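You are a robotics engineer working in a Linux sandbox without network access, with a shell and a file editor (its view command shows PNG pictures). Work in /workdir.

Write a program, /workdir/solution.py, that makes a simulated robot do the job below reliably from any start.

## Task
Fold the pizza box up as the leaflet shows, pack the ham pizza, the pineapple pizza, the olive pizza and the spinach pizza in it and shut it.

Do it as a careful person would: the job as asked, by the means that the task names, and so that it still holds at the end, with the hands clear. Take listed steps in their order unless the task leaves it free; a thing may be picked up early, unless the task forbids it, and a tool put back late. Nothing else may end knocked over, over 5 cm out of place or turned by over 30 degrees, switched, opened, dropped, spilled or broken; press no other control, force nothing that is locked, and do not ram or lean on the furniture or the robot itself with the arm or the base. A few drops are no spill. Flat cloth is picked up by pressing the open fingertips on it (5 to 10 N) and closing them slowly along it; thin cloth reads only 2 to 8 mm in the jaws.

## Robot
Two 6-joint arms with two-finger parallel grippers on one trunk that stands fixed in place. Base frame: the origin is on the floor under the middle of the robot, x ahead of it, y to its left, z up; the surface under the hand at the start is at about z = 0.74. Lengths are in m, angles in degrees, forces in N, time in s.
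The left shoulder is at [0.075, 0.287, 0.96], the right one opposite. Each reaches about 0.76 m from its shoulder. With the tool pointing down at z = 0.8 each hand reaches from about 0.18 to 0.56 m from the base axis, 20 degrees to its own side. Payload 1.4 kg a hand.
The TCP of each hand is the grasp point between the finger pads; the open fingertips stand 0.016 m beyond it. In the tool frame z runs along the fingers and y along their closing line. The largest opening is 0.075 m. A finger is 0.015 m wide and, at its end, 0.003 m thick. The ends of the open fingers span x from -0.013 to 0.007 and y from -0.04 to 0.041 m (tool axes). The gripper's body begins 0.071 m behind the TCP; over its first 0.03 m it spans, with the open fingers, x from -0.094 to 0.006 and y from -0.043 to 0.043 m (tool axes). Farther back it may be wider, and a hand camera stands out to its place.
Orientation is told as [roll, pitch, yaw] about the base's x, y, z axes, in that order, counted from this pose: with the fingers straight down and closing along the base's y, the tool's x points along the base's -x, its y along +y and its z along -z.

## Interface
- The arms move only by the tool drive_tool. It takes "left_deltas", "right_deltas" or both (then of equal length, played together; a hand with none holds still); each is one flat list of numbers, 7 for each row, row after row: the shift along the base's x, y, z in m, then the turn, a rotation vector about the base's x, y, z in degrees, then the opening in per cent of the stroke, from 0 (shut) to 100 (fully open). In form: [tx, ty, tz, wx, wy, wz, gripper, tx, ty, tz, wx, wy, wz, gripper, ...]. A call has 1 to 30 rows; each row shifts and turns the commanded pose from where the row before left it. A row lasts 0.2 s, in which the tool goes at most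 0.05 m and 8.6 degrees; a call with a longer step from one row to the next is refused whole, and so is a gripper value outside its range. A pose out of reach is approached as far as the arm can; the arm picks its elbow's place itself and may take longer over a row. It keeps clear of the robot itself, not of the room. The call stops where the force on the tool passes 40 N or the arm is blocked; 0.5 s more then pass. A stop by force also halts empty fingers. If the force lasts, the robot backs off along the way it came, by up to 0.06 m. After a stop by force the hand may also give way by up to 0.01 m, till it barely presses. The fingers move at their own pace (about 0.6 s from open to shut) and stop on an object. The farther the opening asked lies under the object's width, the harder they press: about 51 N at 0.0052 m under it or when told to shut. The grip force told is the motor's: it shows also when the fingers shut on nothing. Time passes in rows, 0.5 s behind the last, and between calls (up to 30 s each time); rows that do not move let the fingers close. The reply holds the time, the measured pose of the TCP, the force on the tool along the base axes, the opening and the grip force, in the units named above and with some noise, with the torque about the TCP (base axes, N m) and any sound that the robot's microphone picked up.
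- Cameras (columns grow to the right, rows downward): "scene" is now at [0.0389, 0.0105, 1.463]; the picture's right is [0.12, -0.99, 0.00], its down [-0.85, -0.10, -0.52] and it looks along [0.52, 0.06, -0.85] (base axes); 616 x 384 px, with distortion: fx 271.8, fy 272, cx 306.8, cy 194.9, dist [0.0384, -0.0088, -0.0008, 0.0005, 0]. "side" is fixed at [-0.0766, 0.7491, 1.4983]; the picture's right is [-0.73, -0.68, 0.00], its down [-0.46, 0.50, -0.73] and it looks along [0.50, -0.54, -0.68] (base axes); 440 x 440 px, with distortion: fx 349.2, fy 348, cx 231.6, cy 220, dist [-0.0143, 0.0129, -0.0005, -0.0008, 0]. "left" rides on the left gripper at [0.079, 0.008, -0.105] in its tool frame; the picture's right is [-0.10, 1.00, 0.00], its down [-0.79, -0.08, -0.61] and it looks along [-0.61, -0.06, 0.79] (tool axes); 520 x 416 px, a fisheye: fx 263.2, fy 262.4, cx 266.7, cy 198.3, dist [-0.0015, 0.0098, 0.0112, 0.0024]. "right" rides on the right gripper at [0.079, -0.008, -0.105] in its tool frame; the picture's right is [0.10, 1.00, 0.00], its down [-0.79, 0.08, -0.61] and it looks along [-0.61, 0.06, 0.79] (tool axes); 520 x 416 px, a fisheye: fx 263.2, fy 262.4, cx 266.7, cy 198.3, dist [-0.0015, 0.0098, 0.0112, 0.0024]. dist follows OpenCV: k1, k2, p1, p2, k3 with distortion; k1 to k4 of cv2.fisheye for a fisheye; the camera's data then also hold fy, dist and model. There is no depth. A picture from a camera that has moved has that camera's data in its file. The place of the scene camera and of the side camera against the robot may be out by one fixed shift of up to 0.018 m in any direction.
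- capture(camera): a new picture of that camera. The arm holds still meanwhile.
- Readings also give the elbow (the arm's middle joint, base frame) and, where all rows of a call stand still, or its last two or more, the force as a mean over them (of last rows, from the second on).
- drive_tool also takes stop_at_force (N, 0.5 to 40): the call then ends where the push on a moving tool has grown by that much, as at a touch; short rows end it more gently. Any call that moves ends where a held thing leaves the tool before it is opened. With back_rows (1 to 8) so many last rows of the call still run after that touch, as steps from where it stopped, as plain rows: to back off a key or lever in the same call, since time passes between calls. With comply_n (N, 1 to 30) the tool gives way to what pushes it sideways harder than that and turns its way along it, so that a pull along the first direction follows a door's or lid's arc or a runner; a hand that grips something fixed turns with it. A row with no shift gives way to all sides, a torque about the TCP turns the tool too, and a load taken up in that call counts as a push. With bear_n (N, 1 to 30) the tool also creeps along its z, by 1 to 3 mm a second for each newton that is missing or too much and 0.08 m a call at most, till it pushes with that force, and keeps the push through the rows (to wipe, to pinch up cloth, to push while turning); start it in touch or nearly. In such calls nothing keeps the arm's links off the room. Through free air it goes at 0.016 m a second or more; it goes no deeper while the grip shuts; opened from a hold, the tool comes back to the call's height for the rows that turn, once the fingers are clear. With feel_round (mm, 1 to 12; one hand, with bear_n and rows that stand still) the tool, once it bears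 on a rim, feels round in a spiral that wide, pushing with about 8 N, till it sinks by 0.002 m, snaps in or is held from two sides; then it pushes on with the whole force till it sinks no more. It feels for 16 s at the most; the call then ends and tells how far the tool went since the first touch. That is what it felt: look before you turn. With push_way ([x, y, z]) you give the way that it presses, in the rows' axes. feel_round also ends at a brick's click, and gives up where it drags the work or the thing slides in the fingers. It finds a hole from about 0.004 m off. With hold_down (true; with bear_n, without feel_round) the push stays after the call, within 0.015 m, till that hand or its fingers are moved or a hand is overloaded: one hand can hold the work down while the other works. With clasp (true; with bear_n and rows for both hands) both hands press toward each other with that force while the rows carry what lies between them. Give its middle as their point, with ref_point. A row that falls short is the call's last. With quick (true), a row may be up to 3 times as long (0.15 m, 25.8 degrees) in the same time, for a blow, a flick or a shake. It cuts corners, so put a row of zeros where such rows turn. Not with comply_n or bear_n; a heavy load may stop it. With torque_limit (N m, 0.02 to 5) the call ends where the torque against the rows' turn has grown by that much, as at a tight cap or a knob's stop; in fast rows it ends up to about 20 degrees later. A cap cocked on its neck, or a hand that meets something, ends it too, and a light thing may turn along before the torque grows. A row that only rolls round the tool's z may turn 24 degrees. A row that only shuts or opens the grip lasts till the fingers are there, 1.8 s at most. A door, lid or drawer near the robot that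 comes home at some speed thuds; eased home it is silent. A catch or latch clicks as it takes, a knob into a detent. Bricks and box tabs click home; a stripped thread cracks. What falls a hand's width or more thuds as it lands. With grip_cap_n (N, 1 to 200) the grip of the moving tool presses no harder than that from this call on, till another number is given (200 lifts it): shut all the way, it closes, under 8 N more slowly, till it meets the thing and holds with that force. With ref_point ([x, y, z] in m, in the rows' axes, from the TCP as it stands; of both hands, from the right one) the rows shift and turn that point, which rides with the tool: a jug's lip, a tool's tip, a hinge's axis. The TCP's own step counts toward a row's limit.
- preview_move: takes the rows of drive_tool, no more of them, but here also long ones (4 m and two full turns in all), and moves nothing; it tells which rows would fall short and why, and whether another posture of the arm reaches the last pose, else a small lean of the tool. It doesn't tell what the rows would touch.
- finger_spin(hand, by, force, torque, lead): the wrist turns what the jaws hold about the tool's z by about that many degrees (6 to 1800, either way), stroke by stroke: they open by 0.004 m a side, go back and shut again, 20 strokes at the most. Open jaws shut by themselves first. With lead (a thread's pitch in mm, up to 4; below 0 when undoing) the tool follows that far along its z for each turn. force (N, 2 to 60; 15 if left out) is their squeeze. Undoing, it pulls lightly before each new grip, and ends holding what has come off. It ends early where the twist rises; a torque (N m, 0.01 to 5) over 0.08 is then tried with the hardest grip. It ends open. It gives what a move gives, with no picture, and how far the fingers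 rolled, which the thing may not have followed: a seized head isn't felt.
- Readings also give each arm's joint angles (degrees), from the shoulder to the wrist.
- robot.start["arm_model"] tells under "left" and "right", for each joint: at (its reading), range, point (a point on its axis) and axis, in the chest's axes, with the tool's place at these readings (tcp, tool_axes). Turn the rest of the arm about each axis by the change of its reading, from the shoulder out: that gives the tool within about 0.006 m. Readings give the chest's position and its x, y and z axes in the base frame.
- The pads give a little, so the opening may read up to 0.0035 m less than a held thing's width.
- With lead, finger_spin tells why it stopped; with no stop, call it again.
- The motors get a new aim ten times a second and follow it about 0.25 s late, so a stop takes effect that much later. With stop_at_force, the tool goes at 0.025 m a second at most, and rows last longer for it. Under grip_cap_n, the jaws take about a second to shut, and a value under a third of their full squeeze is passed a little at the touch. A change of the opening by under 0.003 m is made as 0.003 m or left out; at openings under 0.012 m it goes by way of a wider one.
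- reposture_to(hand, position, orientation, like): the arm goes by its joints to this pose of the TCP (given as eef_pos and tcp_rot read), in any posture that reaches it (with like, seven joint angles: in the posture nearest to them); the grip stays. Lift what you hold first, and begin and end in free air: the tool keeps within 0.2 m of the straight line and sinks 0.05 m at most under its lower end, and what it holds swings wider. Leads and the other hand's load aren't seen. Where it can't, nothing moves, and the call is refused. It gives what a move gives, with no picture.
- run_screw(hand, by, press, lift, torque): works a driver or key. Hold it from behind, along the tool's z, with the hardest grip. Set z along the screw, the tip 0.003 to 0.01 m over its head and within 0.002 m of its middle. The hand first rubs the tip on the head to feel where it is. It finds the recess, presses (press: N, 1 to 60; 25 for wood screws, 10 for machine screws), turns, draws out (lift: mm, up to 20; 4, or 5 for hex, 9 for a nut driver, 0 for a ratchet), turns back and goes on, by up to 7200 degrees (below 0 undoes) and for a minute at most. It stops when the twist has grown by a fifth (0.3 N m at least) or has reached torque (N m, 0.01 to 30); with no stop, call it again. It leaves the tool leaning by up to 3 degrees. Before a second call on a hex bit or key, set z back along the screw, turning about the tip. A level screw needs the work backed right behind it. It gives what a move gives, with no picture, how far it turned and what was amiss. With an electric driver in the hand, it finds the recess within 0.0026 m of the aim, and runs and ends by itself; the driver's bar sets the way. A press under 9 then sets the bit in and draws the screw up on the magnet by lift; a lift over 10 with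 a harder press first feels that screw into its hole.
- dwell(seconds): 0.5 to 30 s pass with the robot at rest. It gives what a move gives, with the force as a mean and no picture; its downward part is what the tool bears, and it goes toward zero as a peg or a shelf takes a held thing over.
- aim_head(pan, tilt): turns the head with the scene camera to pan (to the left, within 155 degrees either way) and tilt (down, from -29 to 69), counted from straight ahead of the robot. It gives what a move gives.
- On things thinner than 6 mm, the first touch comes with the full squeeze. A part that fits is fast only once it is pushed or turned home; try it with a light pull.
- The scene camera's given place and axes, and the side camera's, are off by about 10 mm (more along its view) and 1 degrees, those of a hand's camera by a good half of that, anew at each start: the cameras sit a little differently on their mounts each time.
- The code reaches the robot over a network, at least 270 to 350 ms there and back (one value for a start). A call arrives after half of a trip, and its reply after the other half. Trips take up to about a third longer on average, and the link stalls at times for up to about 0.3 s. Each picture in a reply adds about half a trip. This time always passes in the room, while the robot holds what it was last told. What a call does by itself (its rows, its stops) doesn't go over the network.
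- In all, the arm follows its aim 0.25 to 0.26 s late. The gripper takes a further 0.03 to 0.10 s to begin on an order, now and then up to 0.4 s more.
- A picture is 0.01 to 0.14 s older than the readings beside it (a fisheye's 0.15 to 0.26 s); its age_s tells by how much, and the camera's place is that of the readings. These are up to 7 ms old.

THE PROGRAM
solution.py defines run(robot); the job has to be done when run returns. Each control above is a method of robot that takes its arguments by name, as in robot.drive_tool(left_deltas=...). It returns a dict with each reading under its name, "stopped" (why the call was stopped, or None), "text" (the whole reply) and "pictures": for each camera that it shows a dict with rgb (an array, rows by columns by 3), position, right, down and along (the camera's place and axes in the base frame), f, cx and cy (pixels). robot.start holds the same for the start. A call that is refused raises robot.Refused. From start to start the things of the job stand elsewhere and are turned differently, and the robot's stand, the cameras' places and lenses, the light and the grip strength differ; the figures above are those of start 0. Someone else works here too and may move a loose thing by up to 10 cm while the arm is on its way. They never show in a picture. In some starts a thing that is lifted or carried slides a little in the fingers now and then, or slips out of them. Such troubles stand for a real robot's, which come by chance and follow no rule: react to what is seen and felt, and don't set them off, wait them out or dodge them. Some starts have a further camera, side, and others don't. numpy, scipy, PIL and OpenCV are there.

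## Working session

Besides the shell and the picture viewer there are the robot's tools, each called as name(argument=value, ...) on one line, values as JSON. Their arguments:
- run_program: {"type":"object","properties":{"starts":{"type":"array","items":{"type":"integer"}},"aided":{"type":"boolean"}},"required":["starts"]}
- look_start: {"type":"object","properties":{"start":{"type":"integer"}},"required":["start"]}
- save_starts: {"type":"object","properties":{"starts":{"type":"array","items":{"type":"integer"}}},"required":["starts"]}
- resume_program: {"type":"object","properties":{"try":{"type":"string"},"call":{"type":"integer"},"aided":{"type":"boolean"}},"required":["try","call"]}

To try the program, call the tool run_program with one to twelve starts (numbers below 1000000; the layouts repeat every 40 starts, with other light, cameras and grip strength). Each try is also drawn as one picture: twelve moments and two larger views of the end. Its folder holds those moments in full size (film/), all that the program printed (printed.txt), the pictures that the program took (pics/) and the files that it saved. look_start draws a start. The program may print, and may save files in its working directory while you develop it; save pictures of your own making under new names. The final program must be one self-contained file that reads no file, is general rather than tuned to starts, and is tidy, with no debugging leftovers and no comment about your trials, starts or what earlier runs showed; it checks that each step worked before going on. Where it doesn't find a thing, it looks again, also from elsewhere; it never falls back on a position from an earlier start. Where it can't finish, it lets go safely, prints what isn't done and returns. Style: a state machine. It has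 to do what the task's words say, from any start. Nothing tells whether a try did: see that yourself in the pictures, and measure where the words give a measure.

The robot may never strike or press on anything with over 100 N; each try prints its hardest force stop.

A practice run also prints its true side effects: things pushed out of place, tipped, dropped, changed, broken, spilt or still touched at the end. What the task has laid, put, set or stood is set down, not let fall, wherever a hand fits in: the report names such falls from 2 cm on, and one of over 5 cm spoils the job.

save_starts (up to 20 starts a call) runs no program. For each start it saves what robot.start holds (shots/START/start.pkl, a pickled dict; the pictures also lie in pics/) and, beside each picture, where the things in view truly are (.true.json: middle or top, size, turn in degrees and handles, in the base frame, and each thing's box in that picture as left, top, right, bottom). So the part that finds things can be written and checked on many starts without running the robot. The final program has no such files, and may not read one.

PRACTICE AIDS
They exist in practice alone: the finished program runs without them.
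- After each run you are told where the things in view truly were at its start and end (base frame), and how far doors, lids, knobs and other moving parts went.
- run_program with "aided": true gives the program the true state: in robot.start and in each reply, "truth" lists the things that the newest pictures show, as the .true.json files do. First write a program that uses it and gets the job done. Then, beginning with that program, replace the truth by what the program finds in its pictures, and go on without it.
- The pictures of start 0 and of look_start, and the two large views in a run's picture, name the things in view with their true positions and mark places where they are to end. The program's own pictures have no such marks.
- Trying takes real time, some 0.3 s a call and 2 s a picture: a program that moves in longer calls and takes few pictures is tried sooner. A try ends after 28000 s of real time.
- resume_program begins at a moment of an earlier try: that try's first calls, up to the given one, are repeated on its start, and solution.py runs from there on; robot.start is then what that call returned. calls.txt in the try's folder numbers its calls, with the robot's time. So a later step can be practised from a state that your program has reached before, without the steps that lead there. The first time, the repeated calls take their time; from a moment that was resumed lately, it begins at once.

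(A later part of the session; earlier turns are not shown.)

```bash
cd /workdir && ls fin tools && wc -l fin/* && cat fin/a_base.py
```

```text
fin:
a_base.py
b_box.py
c_vision.py
d_scene.py
e_motion.py
f_moves.py
g_worker.py
h_job.py

tools:
b.sh
bench.py
brief.sh
cal.py
cam.py
camfit.py
campose.py
data.py
fake.py
fake2.py
flatfit.py
fr.py
fr2.py
fric.py
gapcmd.py
ident.py
jl.py
kin.py
kinfit.py
lay.py
lifts.py
lk.py
lm.py
locks.py
mont.py
mosaic.py
ov.sh
pics.py
plan.py
prof.py
pz.py
reach.py
sag.py
show.sh
st.py
strokes.py
sub.py
t1.py
t10.py
t11.py
t12.py
t13.py
t14.py
t15.py
t16.py
t17.py
t2.py
t20.py
t21.py
t22.py
t23.py
t24.py
t25.py
t26.py
t27.py
t28.py
t3.py
t30.py
t31.py
t32.py
t4.py
t40.py
t41.py
t42.py
t5.py
t6.py
t7.py
t8.py
t9.py
tab.py
tips.py
tm.py
vis.py
  127 fin/a_base.py
  103 fin/b_box.py
  288 fin/c_vision.py
   95 fin/d_scene.py
  207 fin/e_motion.py
  331 fin/f_moves.py
  200 fin/g_worker.py
  445 fin/h_job.py
 1796 total
"""Fold a pizza box from its flat blank, pack four pizzas in it and shut it.

Lengths are in mm, angles in degrees, forces in N. The box frame lies on the table under the middle
of the box's floor, with u toward the lid, v to the left and z up.
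"""
import re
from collections import Counter
from copy import deepcopy
from dataclasses import dataclass, field, replace
from enum import Enum
from itertools import groupby, product

import cv2
import numpy as np
from scipy.ndimage import gaussian_filter1d
from scipy.spatial.transform import Rotation

HANDS = ('left', 'right')
TABLE = 740.0
OPEN = 75.0
UP = np.array([0.0, 0.0, 1.0])
DOWN = np.diag([-1.0, 1.0, -1.0])
DEGREE = np.pi / 180


def sin(degrees):
    return np.sin(degrees * DEGREE)


def cos(degrees):
    return np.cos(degrees * DEGREE)


def vec(*parts):
    return np.array(parts, float)


def unit(vectors):
    return vectors / (np.linalg.norm(vectors, axis=-1, keepdims=True) + 1e-12)


def rotation(degrees):
    return cv2.Rodrigues(np.asarray(degrees, float) * DEGREE)[0]


def turned(matrices, vectors):
    return (matrices @ vectors[..., None])[..., 0]


def turn_of(matrices):
    """Rotation vectors, in degrees."""
    sine = (matrices - np.swapaxes(matrices, -1, -2))[..., (2, 0, 1), (1, 2, 0)] / 2
    angle = np.arctan2(np.linalg.norm(sine, axis=-1), (np.trace(matrices, axis1=-2, axis2=-1) - 1) / 2)
    return unit(sine) * angle[..., None] / DEGREE


def yaw(degrees):
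    return rotation((0, 0, degrees))


def pitch(degrees):
    return rotation((0, degrees, 0))


def lean(toward, degrees):
    """The turn that tips the upright toward a level direction."""
    return rotation(vec(-toward[1], toward[0], 0) * degrees)


def table_frame(x, y, heading):
    return vec(x, y, TABLE), yaw(heading)


# ---------------------------------------------------------------- the arms

JOINTS = [0, 1, 3, 4, 5, 6]
STIFFNESS = vec(80, 80, 80, 10, 10, 10) * 1000 * DEGREE ** 2
FRICTION = vec(0.15, 1.15, 0.87, 0.65, 0.7, 0.6)
SAG = vec(0, -0.05, -0.25, 0.05, 0, 0)


class Chain:
    """Kinematics of one arm, for one posture or for many at once."""

    def __init__(self, model, chest):
        self.rest = np.array(model['at'])[JOINTS]
        self.limits = np.array(model['range'], float)[JOINTS].T
        self.points = 1000 * (np.array(model['point'])[JOINTS] + chest)
        self.axes = unit(np.array(model['axis'])[JOINTS])
        self.spins = np.cross(np.eye(3), self.axes[:, None])
        self.tcp = 1000 * (np.array(model['tcp']) + chest)
        self.tool = Rotation.from_matrix(np.array(model['tool_axes']).T).as_matrix()

    def forward(self, joints, point=np.zeros(3)):
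        """Place of a point of the tool, the tool's axes, and how both move with each joint."""
        angles = (joints - self.rest)[..., None, None]
        steps = np.eye(3) + sin(angles) * self.spins + (1 - cos(angles)) * (self.spins @ self.spins)
        turn, shift = np.eye(3), np.zeros(3)
        points, axes = np.empty((2, *joints.shape, 3))
        for i in range(6):
            points[..., i, :], axes[..., i, :] = turn @ self.points[i] + shift, turn @ self.axes[i]
            turn = turn @ steps[..., i, :, :]
            shift = points[..., i, :] - turn @ self.points[i]
        tool = turn @ self.tool
        place = turn @ self.tcp + shift + turned(tool, point)
        rates = np.concatenate([np.cross(axes, place[..., None, :] - points) * DEGREE, axes], -1)
        return place, tool, np.swapaxes(rates, -1, -2)

    def inverse(self, place, tool, joints=None, point=np.zeros(3), limits=None):
        """Joint angles for a pose, found from a guess, and by how much they miss it."""
        if joints is None:
            way, sense = place - self.points[0], self.axes[0, 2]
            swing = sense * np.arctan2(way[..., 1], way[..., 0]) / DEGREE
            roll = (swing + sense * np.arctan2(tool[..., 0, 1], tool[..., 1, 1]) / DEGREE + 180) % 360 - 180
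            joints = np.stack(np.broadcast_arrays(swing, 30.0, 90.0, 60.0, 90.0, roll), -1)
        weight = vec(1, 1, 1, 1.75, 1.75, 1.75)
        for _ in range(16):
            at, axes, rates = self.forward(joints, point)
            error = np.concatenate([place - at, turn_of(tool @ np.swapaxes(axes, -1, -2))], -1) * weight
            if np.abs(error).max() < 0.05:
                break
            rates = np.swapaxes(rates * weight[:, None], -1, -2)
            step = np.linalg.solve(rates @ np.swapaxes(rates, -1, -2) + 0.01 * np.eye(6), rates @ error[..., None])[..., 0]
            joints = joints + step / np.maximum(np.abs(step).max(-1, keepdims=True) / 20, 1)
            if limits is not None:
                joints = np.clip(joints, *limits)
        return joints, np.linalg.norm(error, axis=-1)
```

```bash
cd /workdir && cat fin/h_job.py
```

```text
# ---------------------------------------------------------------- the job

SLOT_PLACES = [(36, 36), (-32, 36), (36, -36), (-32, -36)]
ATTEMPTS, STROKES = 6, 9


class State(Enum):
    SURVEY = 'finding the blank, the pizzas and the leaflet'
    SIDES = 'raising the side walls'
    SECOND_HAND = 'sighting the right hand in'
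    EARS = 'folding the ears in'
    INNER_WALL = 'creasing the inner wall'
    FRONT_WALL = 'raising the front wall'
    LOCK = 'locking the inner wall over the ears'
    LID_EDGES = 'folding up the wings and the flap of the lid'
    BACK_WALL = 'raising the back wall'
    PACK = 'packing the pizzas'
    SHUT = 'shutting the lid'
    DONE = 'done'


def slots(u, v):
    return [Slot(u, v, twist, slant) for slant in (-24, -10) for twist in (35, 55)]


class Job(Worker):
    """The state machine: each state does its step, checks it and names the next state."""

    def __init__(self, robot):
        super().__init__(robot)
        self.state, self.setbacks = State.SURVEY, Counter()
        self.board, self.folded, self.packed = None, set(), []

    def run(self):
        while self.state is not State.DONE:
            if self.setbacks[self.state] >= ATTEMPTS:
                states = list(State)
                print('Not done:', '; '.join(state.value for state in states[states.index(self.state):-1]) + '.')
                return
            self.step()
        print('The box is folded, packed and shut.')

    def step(self):
        try:
            if self.setbacks[self.state] and self.state is not State.SURVEY:
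                self.find_things()
            self.state = getattr(self, self.state.name.lower())()
        except Exception as setback:
            print(f'Setback in {self.state.value}: {setback}')
            self.setbacks[self.state] += 1
            self.free_hands()

    def free_hands(self):
        """Let go, rise and park; a hand that is stopped on the way tries again from where it is."""
        for arm, _ in product(self.arms.values(), range(3)):
            arm.relax()
            try:
                if arm.want.place[2] < TABLE + 150:
                    gap = min(arm.width + 20, OPEN) if arm.width > 1.5 else 0
                    away = 100 * unit(arm.want.turn[:, 2] + UP)
                    away[0] = max(away[0], 230 - arm.want.place[0])
                    self.do(arm, [arm.want.but(gap=gap, hold=0.4), arm.want.free(away, gap=gap)], IN_ROOM)
                self.park(arm)
            except (Setback, self.robot.Refused):
                continue

    def find_things(self):
        """Find the box, the board and the leaflet with the head, turned another way if need be."""
        for pan, tilt in ((18, 58), (5, 52), (30, 64)):
            self.robot.aim_head(pan=pan, tilt=tilt)
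            self.robot.dwell(seconds=0.5)
            picture = self.picture()
            placing, score = find_box(picture, self.belief)
            if score > 0.25:
                self.belief.reset(BOX, placing, (12, 12, 3))
                self.belief.loosen(MOUNT['scene'], (1, 1, 1, 0.2, 0.2, 0.2))
                self.study([picture])
                if self.place_things(picture):
                    return picture
        raise Setback('the box, the board and the leaflet are not all in sight')

    def place_things(self, picture):
        self.belief.place(picture)
        (board, board_score), (leaflet, leaflet_score) = find_board(picture), find_leaflet(picture)
        if board_score > 0.45:
            self.board = table_frame(*board)
            self.things['board'] = block(self.board, (-BOARD / 2, -BOARD / 2, -99), (BOARD / 2, BOARD / 2, BOARD_TOP))
            self.things['pizzas'] = block(self.board, (-74, -74, -99), (74, 74, BOARD_TOP + PIZZA_TOP))
        if leaflet_score > 0.7:
            origin, axes = table_frame(*leaflet)
            normals, offsets = self.things['leaflet'] = block((origin, axes), (0, 0, -99), LEAFLET)
            normals[3] = axes @ unit(vec(-1, 0, LEAFLET_SLOPE))
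            offsets[3] = normals[3] @ origin
        return len(self.things) == 3

    def survey(self):
        self.belief.reset(np.arange(len(DOUBT)), 0, DOUBT)
        self.things = {}
        for arm in self.arms.values():
            self.park(arm)
        picture = self.find_things()
        self.calibrate(self.left)
        self.place_things(picture)
        return State.SIDES

    def angles(self, *likely):
        """The angles at which a panel is sought: any, once something has gone wrong."""
        return ANY_ANGLE if self.setbacks[self.state] else likely

    def bend(self, panel):
        """Pictures tell the turn of the inner wall, but hardly which of its two creases has made it."""
        return self.belief[panel] + self.belief['wall top'] * (panel == 'inner wall')

    def fold(self, flaps, later=()):
        """Stroke a panel over until it stays at its angle."""
        panel, goal, stuck = flaps[0].panel, flaps[0].goal, False
        if panel in self.folded:
            return
        flap = self.arrange(flaps, later)
        self.look(self.left, flap.views(), panel if self.setbacks[self.state] else None)
        for _ in range(STROKES):
            angle = self.bend(panel)
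            if angle >= goal:
                self.folded.add(panel)
                return
            if self.room(flap.needs())[0] < 0:
                flap = self.arrange(flaps, later)
            gap = self.stroke(flap, 0 if stuck else angle)
            self.look(self.left, flap.views(), panel, np.arange(2, min(2.5 * angle + 60, 104), 8))
            stuck = gap < 20 and self.bend(panel) < STEEP
            goal -= flap.slack * (self.bend(panel) > flap.goal - 20 and (gap < 20 or angle > flap.goal - 8))
        raise Setback(f'the {panel} does not stay up')

    def stance(self, flap):
        """How far inside the crease the inner finger stands, the hand's roll and its gap."""
        arm, (origin, axes) = self.left, self.belief.frame()
        tip, upright = (arm.place(finger=flap.pose(0, 0, 0).finger) - origin) @ axes, arm.want.turn[:, 2] @ axes
        return (flap.hinge - tip) @ flap.out, np.arctan2(upright @ flap.out, upright[2]) / DEGREE, arm.width

    def stroke(self, flap, angle):
        """Gives the gap that the jaws have closed to; a stop on the way only cuts the stroke short."""
        arm = self.left
        self.perform(arm, flap.approach(angle))
        try:
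            if angle >= FLAT:
                self.do(arm, flap.stroke(angle))
            elif self.catch_edge(flap):
                self.do(arm, flap.lift(self.stance(flap)[0], arm.width))
            if flap.is_over(angle, arm.width):
                self.do(arm, flap.overbend(angle))
        except Setback:
            arm.relax()
        stance = self.stance(flap)
        self.do(arm, flap.leave(*stance))
        return stance[2]

    def catch_edge(self, flap):
        """Land astride a flat panel and close the jaws, till they meet its edge."""
        arm, roll = self.left, 2.4
        for _ in range(3):
            self.do(arm, [flap.levelled(roll).free(-3 * UP, speed=60)])
            roll = self.level(flap, roll)
            self.do(arm, [flap.pinch(roll)])
            if arm.width > flap.width + 5:
                return True
            slipped = self.stance(flap)[0] < flap.inset(0) - 12
            self.do(arm, [flap.pose(self.stance(flap)[0], roll, arm.width, 0, 8), flap.levelled(roll).free(6 * UP)])
            roll += -0.8 if slipped else 1.0
        return False

    def level(self, flap, roll):
        """The roll at which both fingertips bear."""
        arm = self.left
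        for step in (0.7, 0.7, 0.7, 0.5, 0.4, 0):
            self.do(arm, [flap.levelled(roll)])
            share = 0.5 - arm.moment @ self.belief.frame()[1] @ np.cross(UP, flap.out) / (flap.force * arm.width)
            if 0.3 < share < 0.9:
                break
            roll += step * np.sign(0.5 - share)
        return roll

    def sides(self):
        back_ears = [[Ear(side, BACK)] for side in (LEFT, RIGHT)]
        self.fold(side_walls(LEFT))
        self.fold(side_walls(RIGHT), back_ears)
        return State.SECOND_HAND

    def second_hand(self):
        self.arrange([Ear(RIGHT, BACK)], [[Ear(LEFT, BACK)]])
        self.park(self.left)
        self.calibrate(self.right)
        return State.EARS

    def ears(self):
        ears = [Ear(RIGHT, BACK), Ear(LEFT, BACK), Ear(RIGHT, FRONT), Ear(LEFT, FRONT)]
        steps = [[ear] for ear in ears] + [inner_walls(), hooks()]
        for k, ear in enumerate(ears):
            if self.belief[ear.panel] < ear.goal - 4:
                self.arrange([ear], steps[k + 1:k + 3])
                self.fold_ear(ear)
        return State.INNER_WALL

    def fold_ear(self, ear):
        arm, helper = self.arms[ear.hand], self.arms[ear.helper]
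        self.park(helper)
        self.look(arm, ear.views(), ear.panel, self.angles(-12, -3))
        self.perform(helper, ear.holder())
        for pinches in range(4):
            if self.belief[ear.panel] < 38:
                self.perform(arm, ear.sweep())
                self.look(arm, ear.views(), ear.panel, range(0, 80, 8))
            if self.belief[ear.panel] >= ear.goal - 2 * pinches:
                self.let_go(helper)
                return
            if self.belief[ear.panel] >= 38:
                self.perform(arm, ear.pinch(4 * pinches))
                self.look(arm, ear.views(), ear.panel, range(44, 110, 8))
        raise Setback(f'the {ear.panel} does not stay in')

    def inner_wall(self):
        self.park(self.right)
        self.fold(inner_walls(), [hooks(), [FrontWall()]])
        return State.FRONT_WALL

    def front_wall(self):
        self.fold(hooks(), [[FrontWall()]])
        return State.LOCK

    def lock(self):
        """The tabs are home when both have clicked and the wall stays up."""
        front, views = self.arrange([FrontWall()]), hooks()[0].views()
        self.look(self.left, views, 'front wall', self.angles(self.belief['front wall']))
        for _ in range(3):
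            if self.belief['front wall'] < 80:
                self.roll_over(front)
            elif self.clicks < 2:
                self.perform(self.left, front.astride())
            else:
                break
            self.press_home(front)
            self.look(self.left, views, 'front wall', range(42, 92, 8), moved=10)
        if self.belief['front wall'] < 80:
            raise Setback('the tabs do not hold in their slots')
        return State.LID_EDGES

    def roll_over(self, front):
        """Raise the front wall and roll the inner wall over; a finger that gets ahead has pushed the box along."""
        arm, rest, play = self.left, max(self.belief['front wall'], 32), vec(1.5, 1.5, 1.5, 4.5, 4.5, 4.5)
        self.clicks = 0
        self.perform(self.right, front.holder())
        self.perform(arm, front.entry(rest))
        for angle in np.linspace(rest, 84, 6):
            self.do(arm, [front.raised(angle, rest)])
            arm.correct(play)
        for pose in front.roll():
            self.bear(arm, pose)
            lag = self.lag(arm)
            if arm.width > pose.gap + 9 or np.linalg.norm(lag) > 20:
                raise Setback('the inner wall does not roll over')
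            shift = np.clip(lag[0] - 2, 0, 3) * self.belief.frame()[1][:, 0]
            self.belief.state[BOX[:2]] += shift[:2]
            arm.want = arm.want.moved(shift)
            arm.correct(play)
        for panel, angle in (('front wall', 50), ('wall top', 25), ('inner wall', 87)):
            self.belief.expect(panel, angle, 10)

    def press_home(self, front):
        """Press the double wall down, and work the tabs to and fro over their slots till they click."""
        arm = self.left
        arm.trim[:] = 0
        for gap, force in ((18, 15), (22, 19), (26, 23)):
            self.bear(arm, front.straddle(gap, force, hold=0.8))
            if arm.place()[2] < TABLE + 9:
                break
        if self.right.want.push.any():
            self.let_go(self.right)
        self.park(self.right)
        for pose in front.lock():
            self.bear(arm, pose)
        palm = pose.but(push=arm.want.push)
        for cap in (5, 5, 8, 8, 12):
            if self.clicks < 2:
                self.bear(arm, palm.but(grip=0, cap=cap))
                self.bear(arm, palm)
        self.do(arm, [arm.want.free(0, gap=12), arm.want.free(0, gap=OPEN, hold=0.4), arm.want.free(95 * UP, gap=OPEN)], IN_ROOM)
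        if self.clicks:
            for panel, angle in (('wall top', 88), ('inner wall', 91)):
                self.belief.expect(panel, angle, 1)

    def lid_edges(self):
        steps = [wings(LEFT), wings(RIGHT), lid_flaps()]
        for k, flaps in enumerate(steps):
            self.fold(flaps, steps[k + 1:])
        return State.BACK_WALL

    def back_wall(self):
        back = self.arrange([BackWall()], [slots(*SLOT_PLACES[0]), slots(*SLOT_PLACES[-1])])
        self.look(self.left, [back.view()], 'back wall', self.angles(0))
        if self.belief['back wall'] < 15:
            self.perform(self.right, back.holder())
            self.perform(self.left, back.bend())
            self.let_go(self.right)
            self.park(self.right)
            self.belief.expect('lid', 1, 3)
            self.look(self.left, [back.view()], 'back wall', range(0, 60, 8), moved=8)
        if self.belief['back wall'] < 15:
            raise Setback('the back wall has not risen')
        return State.PACK

    def footing(self, place):
        """The point of the board, the box's floor or the table that lies under a place."""
        for (origin, axes), half, height in ((self.board, BOARD / 2, BOARD_TOP), (self.belief.frame(), 92, CARD)):
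            if np.abs((place[:2] - origin[:2]) @ axes[:2, :2]).max() < half:
                return vec(*place[:2], TABLE + height)
        return vec(*place[:2], TABLE)

    def spot_pizzas(self, picture, middle, reach):
        """The feet of the pizzas that a picture shows near a place."""
        found = find_pizzas(picture, middle[:2] - reach, middle[:2] + reach, self.footing(middle)[2] - TABLE)
        return [self.footing(place) for place, score in found if score > 0.55]

    def in_box(self, foot):
        origin, axes = self.belief.frame()
        return ((foot - origin) @ axes)[:2]

    def unpacked(self, feet):
        return [foot for foot in feet if all(np.linalg.norm(self.in_box(foot) - place) > 28 for place in self.packed)]

    def find_pizza(self):
        """The nearest pizza that is still to be packed: on the board, or wherever one has come to lie."""
        board, box = self.board[0], self.belief.frame()[0]
        for middle in (board, (board + box) / 2, box, *(board + shift for shift in ((-90, 0, 0), (90, 0, 0), (0, -110, 0))), box - (110, 60, 0)):
            view = Pose(middle + (-5, -5, 165), yaw(35) @ pitch(-10), OPEN)
            found = self.unpacked(self.spot_pizzas(self.picture(self.right, view, IN_ROOM), middle, 170))
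            if found:
                return min(found, key=lambda foot: np.linalg.norm(foot - box)), found
        raise Setback('no pizza is in sight')

    def take_pizza(self, slant):
        """Pick a pizza up, looking once more from just above it; gives the grip."""
        arm, (foot, others) = self.right, self.find_pizza()
        for _ in range(4):
            solids = [self.things['leaflet'], *self.box_solids(NAMES[1:]), *(disc(each) for each in others if np.linalg.norm(each - foot) > 35)]
            grip = max((holding_pizza(foot, twist, slant) for twist in (35, 10, 60, -15, 85, -40)),
                       key=lambda grip: min(arm.room_for([grip.but(gap=OPEN), grip.free(70 * UP)], [part[None] for part in IN_ROOM], solids)[0], 12))
            self.perform(arm, [grip.free(70 * UP, gap=OPEN), grip.free(30 * UP, gap=OPEN)], IN_ROOM)
            others = self.unpacked(self.spot_pizzas(self.picture(arm), foot, 130))
            if not others:
                raise Setback('the pizza is gone')
            old, foot = foot, min(others, key=lambda each: np.linalg.norm(each - foot))
            if np.linalg.norm(foot - old) < 18:
                grip = grip.moved(foot - old)
                self.do(arm, [grip.free(24 * UP, gap=OPEN), grip.free(0, gap=OPEN, speed=60, hold=0.2)], IN_ROOM)
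                grip = grip.moved(1.5 * max(arm.place()[2] - grip.place[2] - 3, 0) * UP)
                self.do(arm, [grip.free(0, gap=OPEN), grip.but(hold=1.0), grip.moved(70 * UP, speed=100)], IN_ROOM)
                if self.holds_pizza():
                    return grip
                break
        raise Setback('the pizza is not in the jaws')

    def holds_pizza(self):
        return self.right.want.cap == PIZZA_GRIP and 28 < self.right.width < 58

    def set_down(self, grip, frame):
        self.do(self.right, [grip.moved(45 * UP, hold=0.4)], frame)
        self.right.correct()
        self.do(self.right, [grip.moved(-2 * UP, speed=60, hold=0.4), grip.free(0, gap=62, hold=0.6), grip.free(100 * UP, gap=62)], frame)

    def deliver(self, slot):
        """Bring a pizza over its slot, make sure of the box and set it down; after a mishap it goes back where it lay."""
        arm, above = self.right, slot.pose().moved(80 * UP, speed=120, hold=0.2)
        grip = self.take_pizza(slot.slant)
        try:
            self.travel(arm, above)
            if not self.study([self.picture(arm)]):
                self.travel(arm, grip.moved(120 * UP, speed=120), IN_ROOM)
                self.find_things()
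            self.travel(arm, above)
            if not self.holds_pizza():
                raise Setback('the pizza has slipped out')
        except Setback:
            if self.holds_pizza():
                self.travel(arm, grip.moved(80 * UP, speed=120), IN_ROOM)
                self.set_down(grip, IN_ROOM)
            raise
        self.set_down(slot.pose(), None)

    def pack(self):
        while len(self.packed) < 4:
            free = [place for place in SLOT_PLACES if all(np.linalg.norm(place - each) > 35 for each in self.packed)]
            slot = self.arrange(slots(*free[0]), [slots(*free[-1])])
            self.park(self.left)
            self.deliver(slot)
            picture = self.look(self.right, [slot.view()])[0]
            places = [self.in_box(foot) for foot in self.spot_pizzas(picture, self.belief.frame()[0], 100)]
            places = [place for place in places if np.linalg.norm(place - free[0]) < 20]
            if not places:
                raise Setback('the pizza does not lie in its place')
            self.packed.append(places[0])
        return State.SHUT

    def lid_is_shut(self, lid):
        """Measure the lid from beside and before the box, whether it has stayed down or sprung back."""
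        pictures = [self.picture(self.right, lid.watch()), self.picture(self.left, Pose(vec(-115, 50, 190), pitch(-5), OPEN))]
        for wall in (88, 42):
            self.belief.expect('back wall', wall, 5)
            if self.study(pictures, 'lid', range(-6, 95, 8), moved=10):
                return self.belief['back wall'] + self.belief['lid'] > 174
        raise Setback('the lid is not where it should be')

    def lids(self):
        return [Lid(slant, twist, self.belief['back wall'], self.belief['lid']) for slant in (-8, -16) for twist in (80, 60)]

    def shut(self):
        if not (self.setbacks[self.state] and self.lid_is_shut(self.lids()[0])):
            lid = self.arrange(self.lids())
            self.look(self.left, [lid.view()], 'back wall', [self.belief['back wall']])
            self.study([self.picture(self.right, lid.watch())])
            self.close(replace(lid, wall=self.belief['back wall'], lid=self.belief['lid']))
            if not self.lid_is_shut(lid):
                raise Setback('the lid does not stay shut')
        for arm in self.arms.values():
            self.park(arm)
        return State.DONE

    def close(self, lid):
        """Draw the lid over and tuck it in; the hand then rises clear of it, however far it has got."""
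        arm = self.left
        try:
            self.perform(arm, lid.draw())
            for angle, poses in ((40, lid.lower()), (60, lid.tuck())):
                self.belief.expect('back wall', 90, 2)
                self.study([self.picture(self.right)], 'lid', (angle - 10, angle, angle + 10), moved=15)
                self.do(arm, poses)
            if np.linalg.norm(self.lag(arm)) < 25:
                self.do(arm, lid.seat())
        except Setback:
            arm.relax()
        self.do(arm, [arm.want.free(0, gap=OPEN), arm.want.free((TABLE + 245 - arm.want.place[2]) * UP, gap=OPEN)], IN_ROOM)


def run(robot):
    Job(robot).run()
```

```bash
cd /workdir && cat fin/f_moves.py
```

```text
# ---------------------------------------------------------------- the moves, in the box frame

LEFT, RIGHT, FRONT, BACK = 1, -1, -1, 1
WALL, FLAT, STEEP = 48.0, 9.0, 20.0
SIDE_NAMES, END_NAMES = {LEFT: 'left', RIGHT: 'right'}, {FRONT: 'front', BACK: 'back'}
ACROSS = yaw(-90)


def press(place, turn, force):
    """Shut fingers come along their axis and hold the floor down."""
    down = Pose(vec(*place, CARD), turn, speed=40)
    return [down.free(90 * turn[:, 2]), down.free(10 * turn[:, 2], hold=0.2), down, down.but(push=-force * UP, hold=0.2)]


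LIFT_PINCH, STROKE_PINCH = 8.5, 7.0


@dataclass
class Flap:
    """A panel that one hand folds: one finger holds the card down inside the crease, the other rolls the panel over."""
    panel: str
    hinge: np.ndarray
    out: np.ndarray
    width: float
    turn: np.ndarray
    goal: float
    slack: float = 4.0  # by so much the goal is lowered each time that the panel has been bent far over
    deepest: float = 31.0
    roll: float = 48.0
    force: float = 21.0

    def pose(self, inset, roll, gap, load=1.0, z=CARD, share=0.0, **more):
        turn, inner = lean(self.out, roll) @ self.turn, -np.sign(self.turn[:, 1] @ self.out)
        place = self.hinge - inset * self.out + z * UP - inner * share * gap * turn[:, 1]
        return Pose(place, turn, gap, inner * (1 - 2 * share), -load * self.force * (UP + 0.15 * self.out), **more)

    def views(self):
        """From one side alone, the panel's edge looks the same at two angles."""
        return [Pose(self.hinge + offset * self.out + 95 * UP, self.turn, OPEN) for offset in (-62, 18)]

    def inset(self, angle):
        return min(23, 65 - self.width) if angle < FLAT else min(self.deepest, 69 - self.width * cos(angle))

    def approach(self, angle):
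        inset = self.inset(angle) - 5
        above = self.pose(inset, 2, OPEN, 0, 22 + self.width * sin(angle), hold=0.2)
        return [above.free(40 * UP), above, self.pose(inset, 2, OPEN, 0, 8, speed=80)]

    def levelled(self, roll):
        return self.pose(self.inset(0), roll, min(self.inset(0) + self.width + 9, OPEN), share=0.3, hold=0.2)

    def pinch(self, roll):
        """The edge of the flat panel is pinched against the grip of the pressing finger."""
        return self.pose(self.inset(0), roll, self.inset(0) + self.width, share=0.3, grip=self.width + 2, cap=0.62 * self.force)

    def lift(self, inset, gap):
        """As the hand leans, its push adds to the pinch; a hard one would make the inner finger slip."""
        return [self.pose(inset, -32, gap - 3, 0.95, grip=self.width + 2, cap=LIFT_PINCH)]

    def landing(self, angle):
        inset, roll = self.inset(angle), np.interp(angle, (10, 25), (-1, -2.5))
        return [self.pose(inset, roll, OPEN, 0, 0, speed=60), self.pose(inset, roll, OPEN, 0.95, hold=0.2)]

    def span(self, angle):
        return self.inset(angle) + self.width * cos(angle)

    def stroke(self, angle):
        """The outer finger takes the slanting panel along."""
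        inset, pinch = self.inset(angle), {'grip': 0, 'cap': STROKE_PINCH}
        return [*self.landing(angle), self.pose(inset, -5, self.span(angle), 0.95, **pinch), self.pose(inset, -43, 46, 0.9, hold=0.8, **pinch)]

    def is_over(self, angle, gap):
        """Whether the jaws have closed over the panel, instead of sticking on its edge."""
        return angle > STEEP and gap < 0.73 * self.inset(angle) + 0.45 * self.width

    def overbend(self, angle):
        """The panel goes far over, and is held there for the card to yield."""
        return [self.pose(self.inset(angle), -self.roll, 20, 0.8, grip=0, cap=0.9 * self.force, hold=11)]

    def leave(self, inset, roll, gap):
        """The push ends where the inner finger has come to stand, or it would drag the box."""
        return [self.pose(inset, 0.8 * roll, max(gap + 6, 48), 0.5), self.pose(inset, 0.45 * roll, 70, 0), self.pose(inset + 3, -3, OPEN, 0, 14),
                self.pose(max(inset, 20), 0, OPEN, 0, 90)]

    def needs(self):
        return {'left': [*self.views(), self.levelled(3), self.stroke(20)[-1], self.overbend(60)[0]]}


class Hook(Flap):
    """The front wall, with the inner wall standing on it, may not go past the upright."""

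    def stroke(self, angle):
        inset = self.inset(angle)
        pinch = {'grip': 0.7 * inset + 47, 'cap': 0.5 * self.force}
        return [*self.landing(angle), self.pose(inset, -5, 68, 0.95, **pinch), self.pose(inset, -45, pinch['grip'], 0.9, hold=3, **pinch)]

    def is_over(self, angle, gap):
        return False

    def needs(self):
        return {'left': [*self.views(), self.levelled(3), self.stroke(20)[-1]]}


def side_walls(side):
    return [Flap(f'{SIDE_NAMES[side]} side', vec(u, 94 * side, 0), vec(0, side, 0), WALL, pitch(slant), 82, roll=51)
            for u, slant in ((-10, 0), (-10, -12), (20, 0), (-30, -20))]


def wings(side):
    return [Flap(f'{SIDE_NAMES[side]} wing', vec(u, 90.5 * side, 0), vec(0, side, 0), 39.5, pitch(slant), 85, deepest=38)
            for u, slant in ((235, 0), (250, -12), (225, 0), (260, -20))]


def inner_walls():
    return [Flap('inner wall', vec(-144.5, 18, 0), vec(-1, 0, 0), 46.5, ACROSS @ pitch(slant), 82, 14, deepest=28) for slant in (0, -12)]


def hooks():
    return [Hook('front wall', vec(-89, 12, 0), vec(-1, 0, 0), 57, ACROSS @ pitch(-20), 32)]


def lid_flaps():
    return [Flap('flap', vec(305, 0, 0), vec(1, 0, 0), 40.5, ACROSS @ pitch(slant), 72, roll=43, force=20) for slant in (-15, 0, -25)]


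@dataclass
class Ear:
    """An ear is swept in by the shut fingers, then pinched toward its side wall, while the other hand holds the floor."""
    side: int
    end: int

    def __post_init__(self):
        self.hand, self.helper = HANDS[::self.side]
        self.panel = f'{self.hand} {END_NAMES[self.end]} ear'
        self.goal = 82 if self.end == FRONT else 88

    def ways(self, angle):
        """Along the ear, and the way that it turns."""
        return vec(self.end * cos(angle), -self.side * sin(angle), 0), vec(-self.end * sin(angle), -self.side * cos(angle), 0)

    def holder(self):
        return press((18 * (self.end == BACK), -35 * self.side), lean((0, -self.side), 25), 14)

    def views(self):
        places, tilt = {(LEFT, BACK): (((140, 30), (95, 80)), 12), (RIGHT, BACK): (((75, 55), (35, 100)), 20)}.get((self.side, self.end), (((-50, 30), (-95, 80)), 12))
        return [Pose(vec(u, v * self.side, 105), lean((0, self.side), tilt), OPEN) for u, v in places]

    def swept(self, angle, load=1.0, **more):
        tilt, slant, twist = (25, -5, 0) if self.end == BACK else (10, -22, 97) if self.side == LEFT else (25, -5, 160)
        along, ahead = self.ways(angle)
        place = vec(86 * self.end, 94 * self.side, np.interp(angle, (35, 80), (10, 16))) + 38 * along - 6 * ahead
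        push = load * np.interp(angle, (-10, 20, 150), (0, 1, 3.5)) * ahead
        return Pose(place, lean((0, self.side), tilt) @ pitch(slant) @ yaw(twist), push=push, speed=80, **more)

    def sweep(self):
        moves = [*map(self.swept, (-35, 0, 25, 50, 65, 80)), self.swept(95, hold=1.6), self.swept(75, 0.5), self.swept(55, 0), self.swept(30, 0)]
        return [moves[0].free(70 * UP), *moves, moves[-1].free(60 * UP)]

    def pinched(self, angle, load=1.0, **more):
        """The inner finger's nearest corner lies on the ear, and the outer finger backs the side wall."""
        tilt, slant = {(LEFT, BACK): (3, -10), (LEFT, FRONT): (3, 0), (RIGHT, BACK): (12, -25), (RIGHT, FRONT): (12, -10)}[self.side, self.end]
        turn, z = lean((0, self.side), tilt) @ pitch(slant), np.interp(angle, (50, 100), (30, 34))
        corners = []
        for x, flare in ((5, 0), (-5, -0.84)):
            for face in (0, -self.side):
                corner, edge = turn @ DOWN @ vec(x, 3 * face, 0), turn @ DOWN @ vec(flare, 0.305 * face, -1)
                corners += [corner, corner + edge * (WALL - z - corner[2]) / edge[2]]
        along, ahead = self.ways(angle)
        depths = np.array(corners) @ ahead
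        contact = np.average(corners, 0, np.exp(depths / 1.5))
        place = vec(86 * self.end, np.interp(angle, (90, 140), (95, 98.5)) * self.side, z) + (41 - contact @ along) * along - (CARD / 2 + depths.max()) * ahead
        gap = (95.5 + np.interp(angle, (115, 140), (13, 5)) - self.side * place[1]) / cos(tilt)
        push = vec(-self.end * load * np.interp(angle, (60, 100, 150), (0, 2.5, 1.5)), 0, 0)
        return Pose(place, turn, gap, -self.side, push, speed=60, **more)

    def pinch(self, extra=0):
        deepest = self.pinched((143 if self.end == FRONT else 157) + extra, hold=10)
        clear = deepest.free(vec(0, self.side * (deepest.gap + 4 - OPEN), 0), gap=OPEN, speed=60, hold=0.2)
        return [self.pinched(28).free(45 * UP), *map(self.pinched, (28, 60, 85, 110, 130)), deepest, clear, clear.free(55 * UP)]

    def needs(self):
        return {self.hand: [*self.views(), *map(self.swept, (-35, 50, 95)), *self.pinch()[1::5]], self.helper: self.holder()[::3]}


class FrontWall:
    """The creased front wall is raised against the ears, and the inner wall is rolled over them."""
    ASIDE, RIDGE = 48, -85.5

    @staticmethod
    def turn(tilt, slant=-15):
        return lean((-1, 0), tilt) @ ACROSS @ pitch(slant)

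    def holder(self):
        return press((-5, -28), lean((0, -1), 30), 23)

    def raised(self, angle, rest):
        """The near finger bears the wall: at first its top corner, then its face."""
        tilt, overlap = np.interp(angle, (25, 60), (40, 45)), np.interp(angle, (25, 84), (22, 27))
        corner = vec(-88 - 56 * cos(angle) - 1.5 * sin(angle), self.ASIDE, 1.5 + 55 * sin(angle))
        along = vec(sin(tilt), 0, -cos(tilt)) if tilt < 90 - angle else vec(cos(angle), 0, -sin(angle))
        push = np.interp(angle, (rest, rest + 0.5 * (84 - rest), 84), (0, 5, 9)) * vec(sin(angle), 0, 0.6 * cos(angle))
        return Pose(corner + overlap * along, self.turn(tilt), OPEN, -1, push, speed=60, hold=0.2)

    def entry(self, rest):
        beside = self.raised(rest, rest).moved(vec(-16, 0, 0))
        return [beside.free(vec(-16, 0, 42)), beside]

    def roll(self):
        """The near finger keeps the front wall up, and the far one presses the inner wall over and down."""
        steps = [(45, 75, 29, 9, 0), (45, 50, 29, 8, 0), (40, 43, 29, 6.5, 2), (33, 37, 28, 5, 4), (24, 30, 27, 3.5, 5), (16, 25, 25, 3, 6), (8, 20, 22, 2, 7), (0, 16, 18, 1, 8)]
        return [Pose(vec(-92, self.ASIDE, z), self.turn(tilt), gap, -1, vec(ahead, 0, -down), speed=60, cap=30, hold=0.4) for tilt, gap, z, ahead, down in steps]

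    def straddle(self, gap, force, slant=-15, **more):
        """The fingertips stand on either side of the double wall."""
        return Pose(vec(self.RIDGE, self.ASIDE, CARD), self.turn(0, slant), gap, push=-force * UP, speed=50, **more)

    def astride(self):
        """The jaws close on a double wall that stands up already."""
        wide = self.straddle(OPEN, 0)
        return [wide.free(90 * UP), wide.free(15 * UP), self.roll()[-1]]

    def lock(self):
        """The palm's edge presses the ridge down, till the tabs stand on the floor."""
        palm = Pose(vec(self.RIDGE, -65, 54), self.turn(0, 23), 12, push=-18 * UP, spot=PALM_EDGE, speed=50)
        return [self.straddle(14, 9), self.straddle(14, 9, 15), palm, palm.but(push=-29 * UP, hold=0.6)]

    def needs(self):
        return {'left': [*self.entry(30), self.roll()[0], self.straddle(20, 20), self.lock()[-1]], 'right': self.holder()[::3]}


def on_lid(wall, lid, along, off, v=0.0):
    """A point along the lid and off its inner face, and the way that the lid turns."""
    ahead = vec(-sin(wall + lid), 0, cos(wall + lid))
    return vec(89 + WALL * cos(wall) + along * cos(wall + lid), v, CARD / 2 + WALL * sin(wall) + along * sin(wall + lid)) + off * ahead, ahead


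class BackWall:
    """The back wall is raised with the lid, which is held by its left wing."""

    def holder(self):
        return press((-40, -45), lean((-1, 0), 8) @ yaw(90) @ pitch(-27), 13)

    def view(self):
        return Pose(vec(200, 40, 200), pitch(-20), OPEN)

    def held(self, angle, load=0.0, off=18, **more):
        place, ahead = on_lid(min(angle, 90), max(angle - 90, 0), 108, off, 90.5)
        return Pose(place, pitch(np.interp(angle, (0, 100), (-12, -72))), CARD, push=load * ahead, speed=100, grip=0, cap=12, **more)

    def bend(self):
        return [self.held(0, off=85).free(0, gap=40), self.held(0).free(0, gap=40, hold=0.2), self.held(0, hold=0.8),
                *(self.held(angle, 1.2) for angle in (15, 30, 45, 60, 75, 90)), self.held(100, 1.2, hold=10),
                self.held(85), self.held(70), self.held(55, hold=0.2), self.held(55).free(0, gap=30), self.held(55, off=80).free(0, gap=30)]

    def needs(self):
        return {'left': [self.held(angle) for angle in (0, 30, 60, 100)], 'right': self.holder()[::3]}


@dataclass
class Lid:
    """The far finger hooks the lid's end and draws it over; then the near finger tucks the flap in."""
    slant: float
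    twist: float
    wall: float
    lid: float

    def hooked(self, wall, load=1.0):
        corner, ahead = on_lid(wall, self.lid, 168, -2)
        return Pose(corner - 18 * UP, FrontWall.turn(0, self.slant), OPEN, 1, load * ahead, speed=100)

    def pressed(self, angle, tilt=0, gap=OPEN, force=1.5, hold=0.0):
        place, ahead = on_lid(90, angle - 90, np.interp(angle, (90, 130), (148, 120)), -3)
        return Pose(place, FrontWall.turn(tilt, self.slant), gap, 1, force * ahead, speed=80, hold=hold)

    def view(self):
        return self.hooked(self.wall).free(vec(0, 0, 75))

    def watch(self):
        """From the side, the other hand sees how the box slides and how far the lid has come."""
        return Pose(vec(-15, -235, 100), yaw(self.twist) @ pitch(-10), OPEN)

    def draw(self):
        hook, drawn = self.hooked(self.wall), self.pressed(130, hold=0.2)
        if self.wall + self.lid > 125:
            return [drawn.free(70 * UP), drawn.free(10 * UP), drawn]
        moves = [hook.free(vec(20, 0, 45)), hook.free(vec(20, 0, 0)), hook, *(self.hooked(wall) for wall in (60, 75) if wall > self.wall + 5)]
        return moves + [self.pressed(angle) for angle in (100, 115) if angle > max(self.wall, 75) + self.lid + 10] + [drawn]

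    def lower(self):
        return [self.pressed(140, 5), self.pressed(150, 10, hold=0.2)]

    def tuck(self):
        return [self.pressed(158, 19, 64), self.pressed(160, 19, 56, hold=0.4), self.pressed(168, 23, 54, hold=0.4), self.pressed(172, 18, 54, hold=0.4)]

    def seat(self):
        return [self.pressed(173, 14, 62), self.pressed(175, 5, hold=0.4), self.pressed(180, force=3, hold=0.4), self.pressed(180, force=6, hold=8)]

    def needs(self):
        return {'left': self.draw()[1:] + self.tuck(), 'right': [self.watch()]}


@dataclass
class Slot:
    """A pizza's place in the box, and how the hand is turned to set it down there."""
    u: float
    v: float
    twist: float
    slant: float

    def pose(self):
        return holding_pizza(vec(self.u, self.v, CARD), self.twist, self.slant)

    def view(self):
        return self.pose().free(100 * UP, gap=OPEN)

    def needs(self):
        return {'right': [self.pose().but(gap=62), self.view()]}


def holding_pizza(foot, twist, slant):
    return Pose(foot + 7 * UP, yaw(twist) @ pitch(slant), 2 * PIZZA_RADIUS - 8, spot=PADS, grip=0, cap=PIZZA_GRIP)


def handles(belief):
    """Ways to take the box: by its left side wall or, while the lid lies flat, by its left wing."""
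    grips = [(vec(u, 94, 28), slant) for u, slant in ((35, -5), (35, -20), (0, -20), (-35, -22), (45, 10))]
    if belief['left wing'] > 70 and belief['back wall'] < 10:
        grips += [(vec(u, 90.5, 22), slant) for u, slant in ((200, -5), (200, -22), (250, 0))]
    return [Pose(place, pitch(slant), CARD, grip=0, cap=25, speed=90) for place, slant in grips]
```

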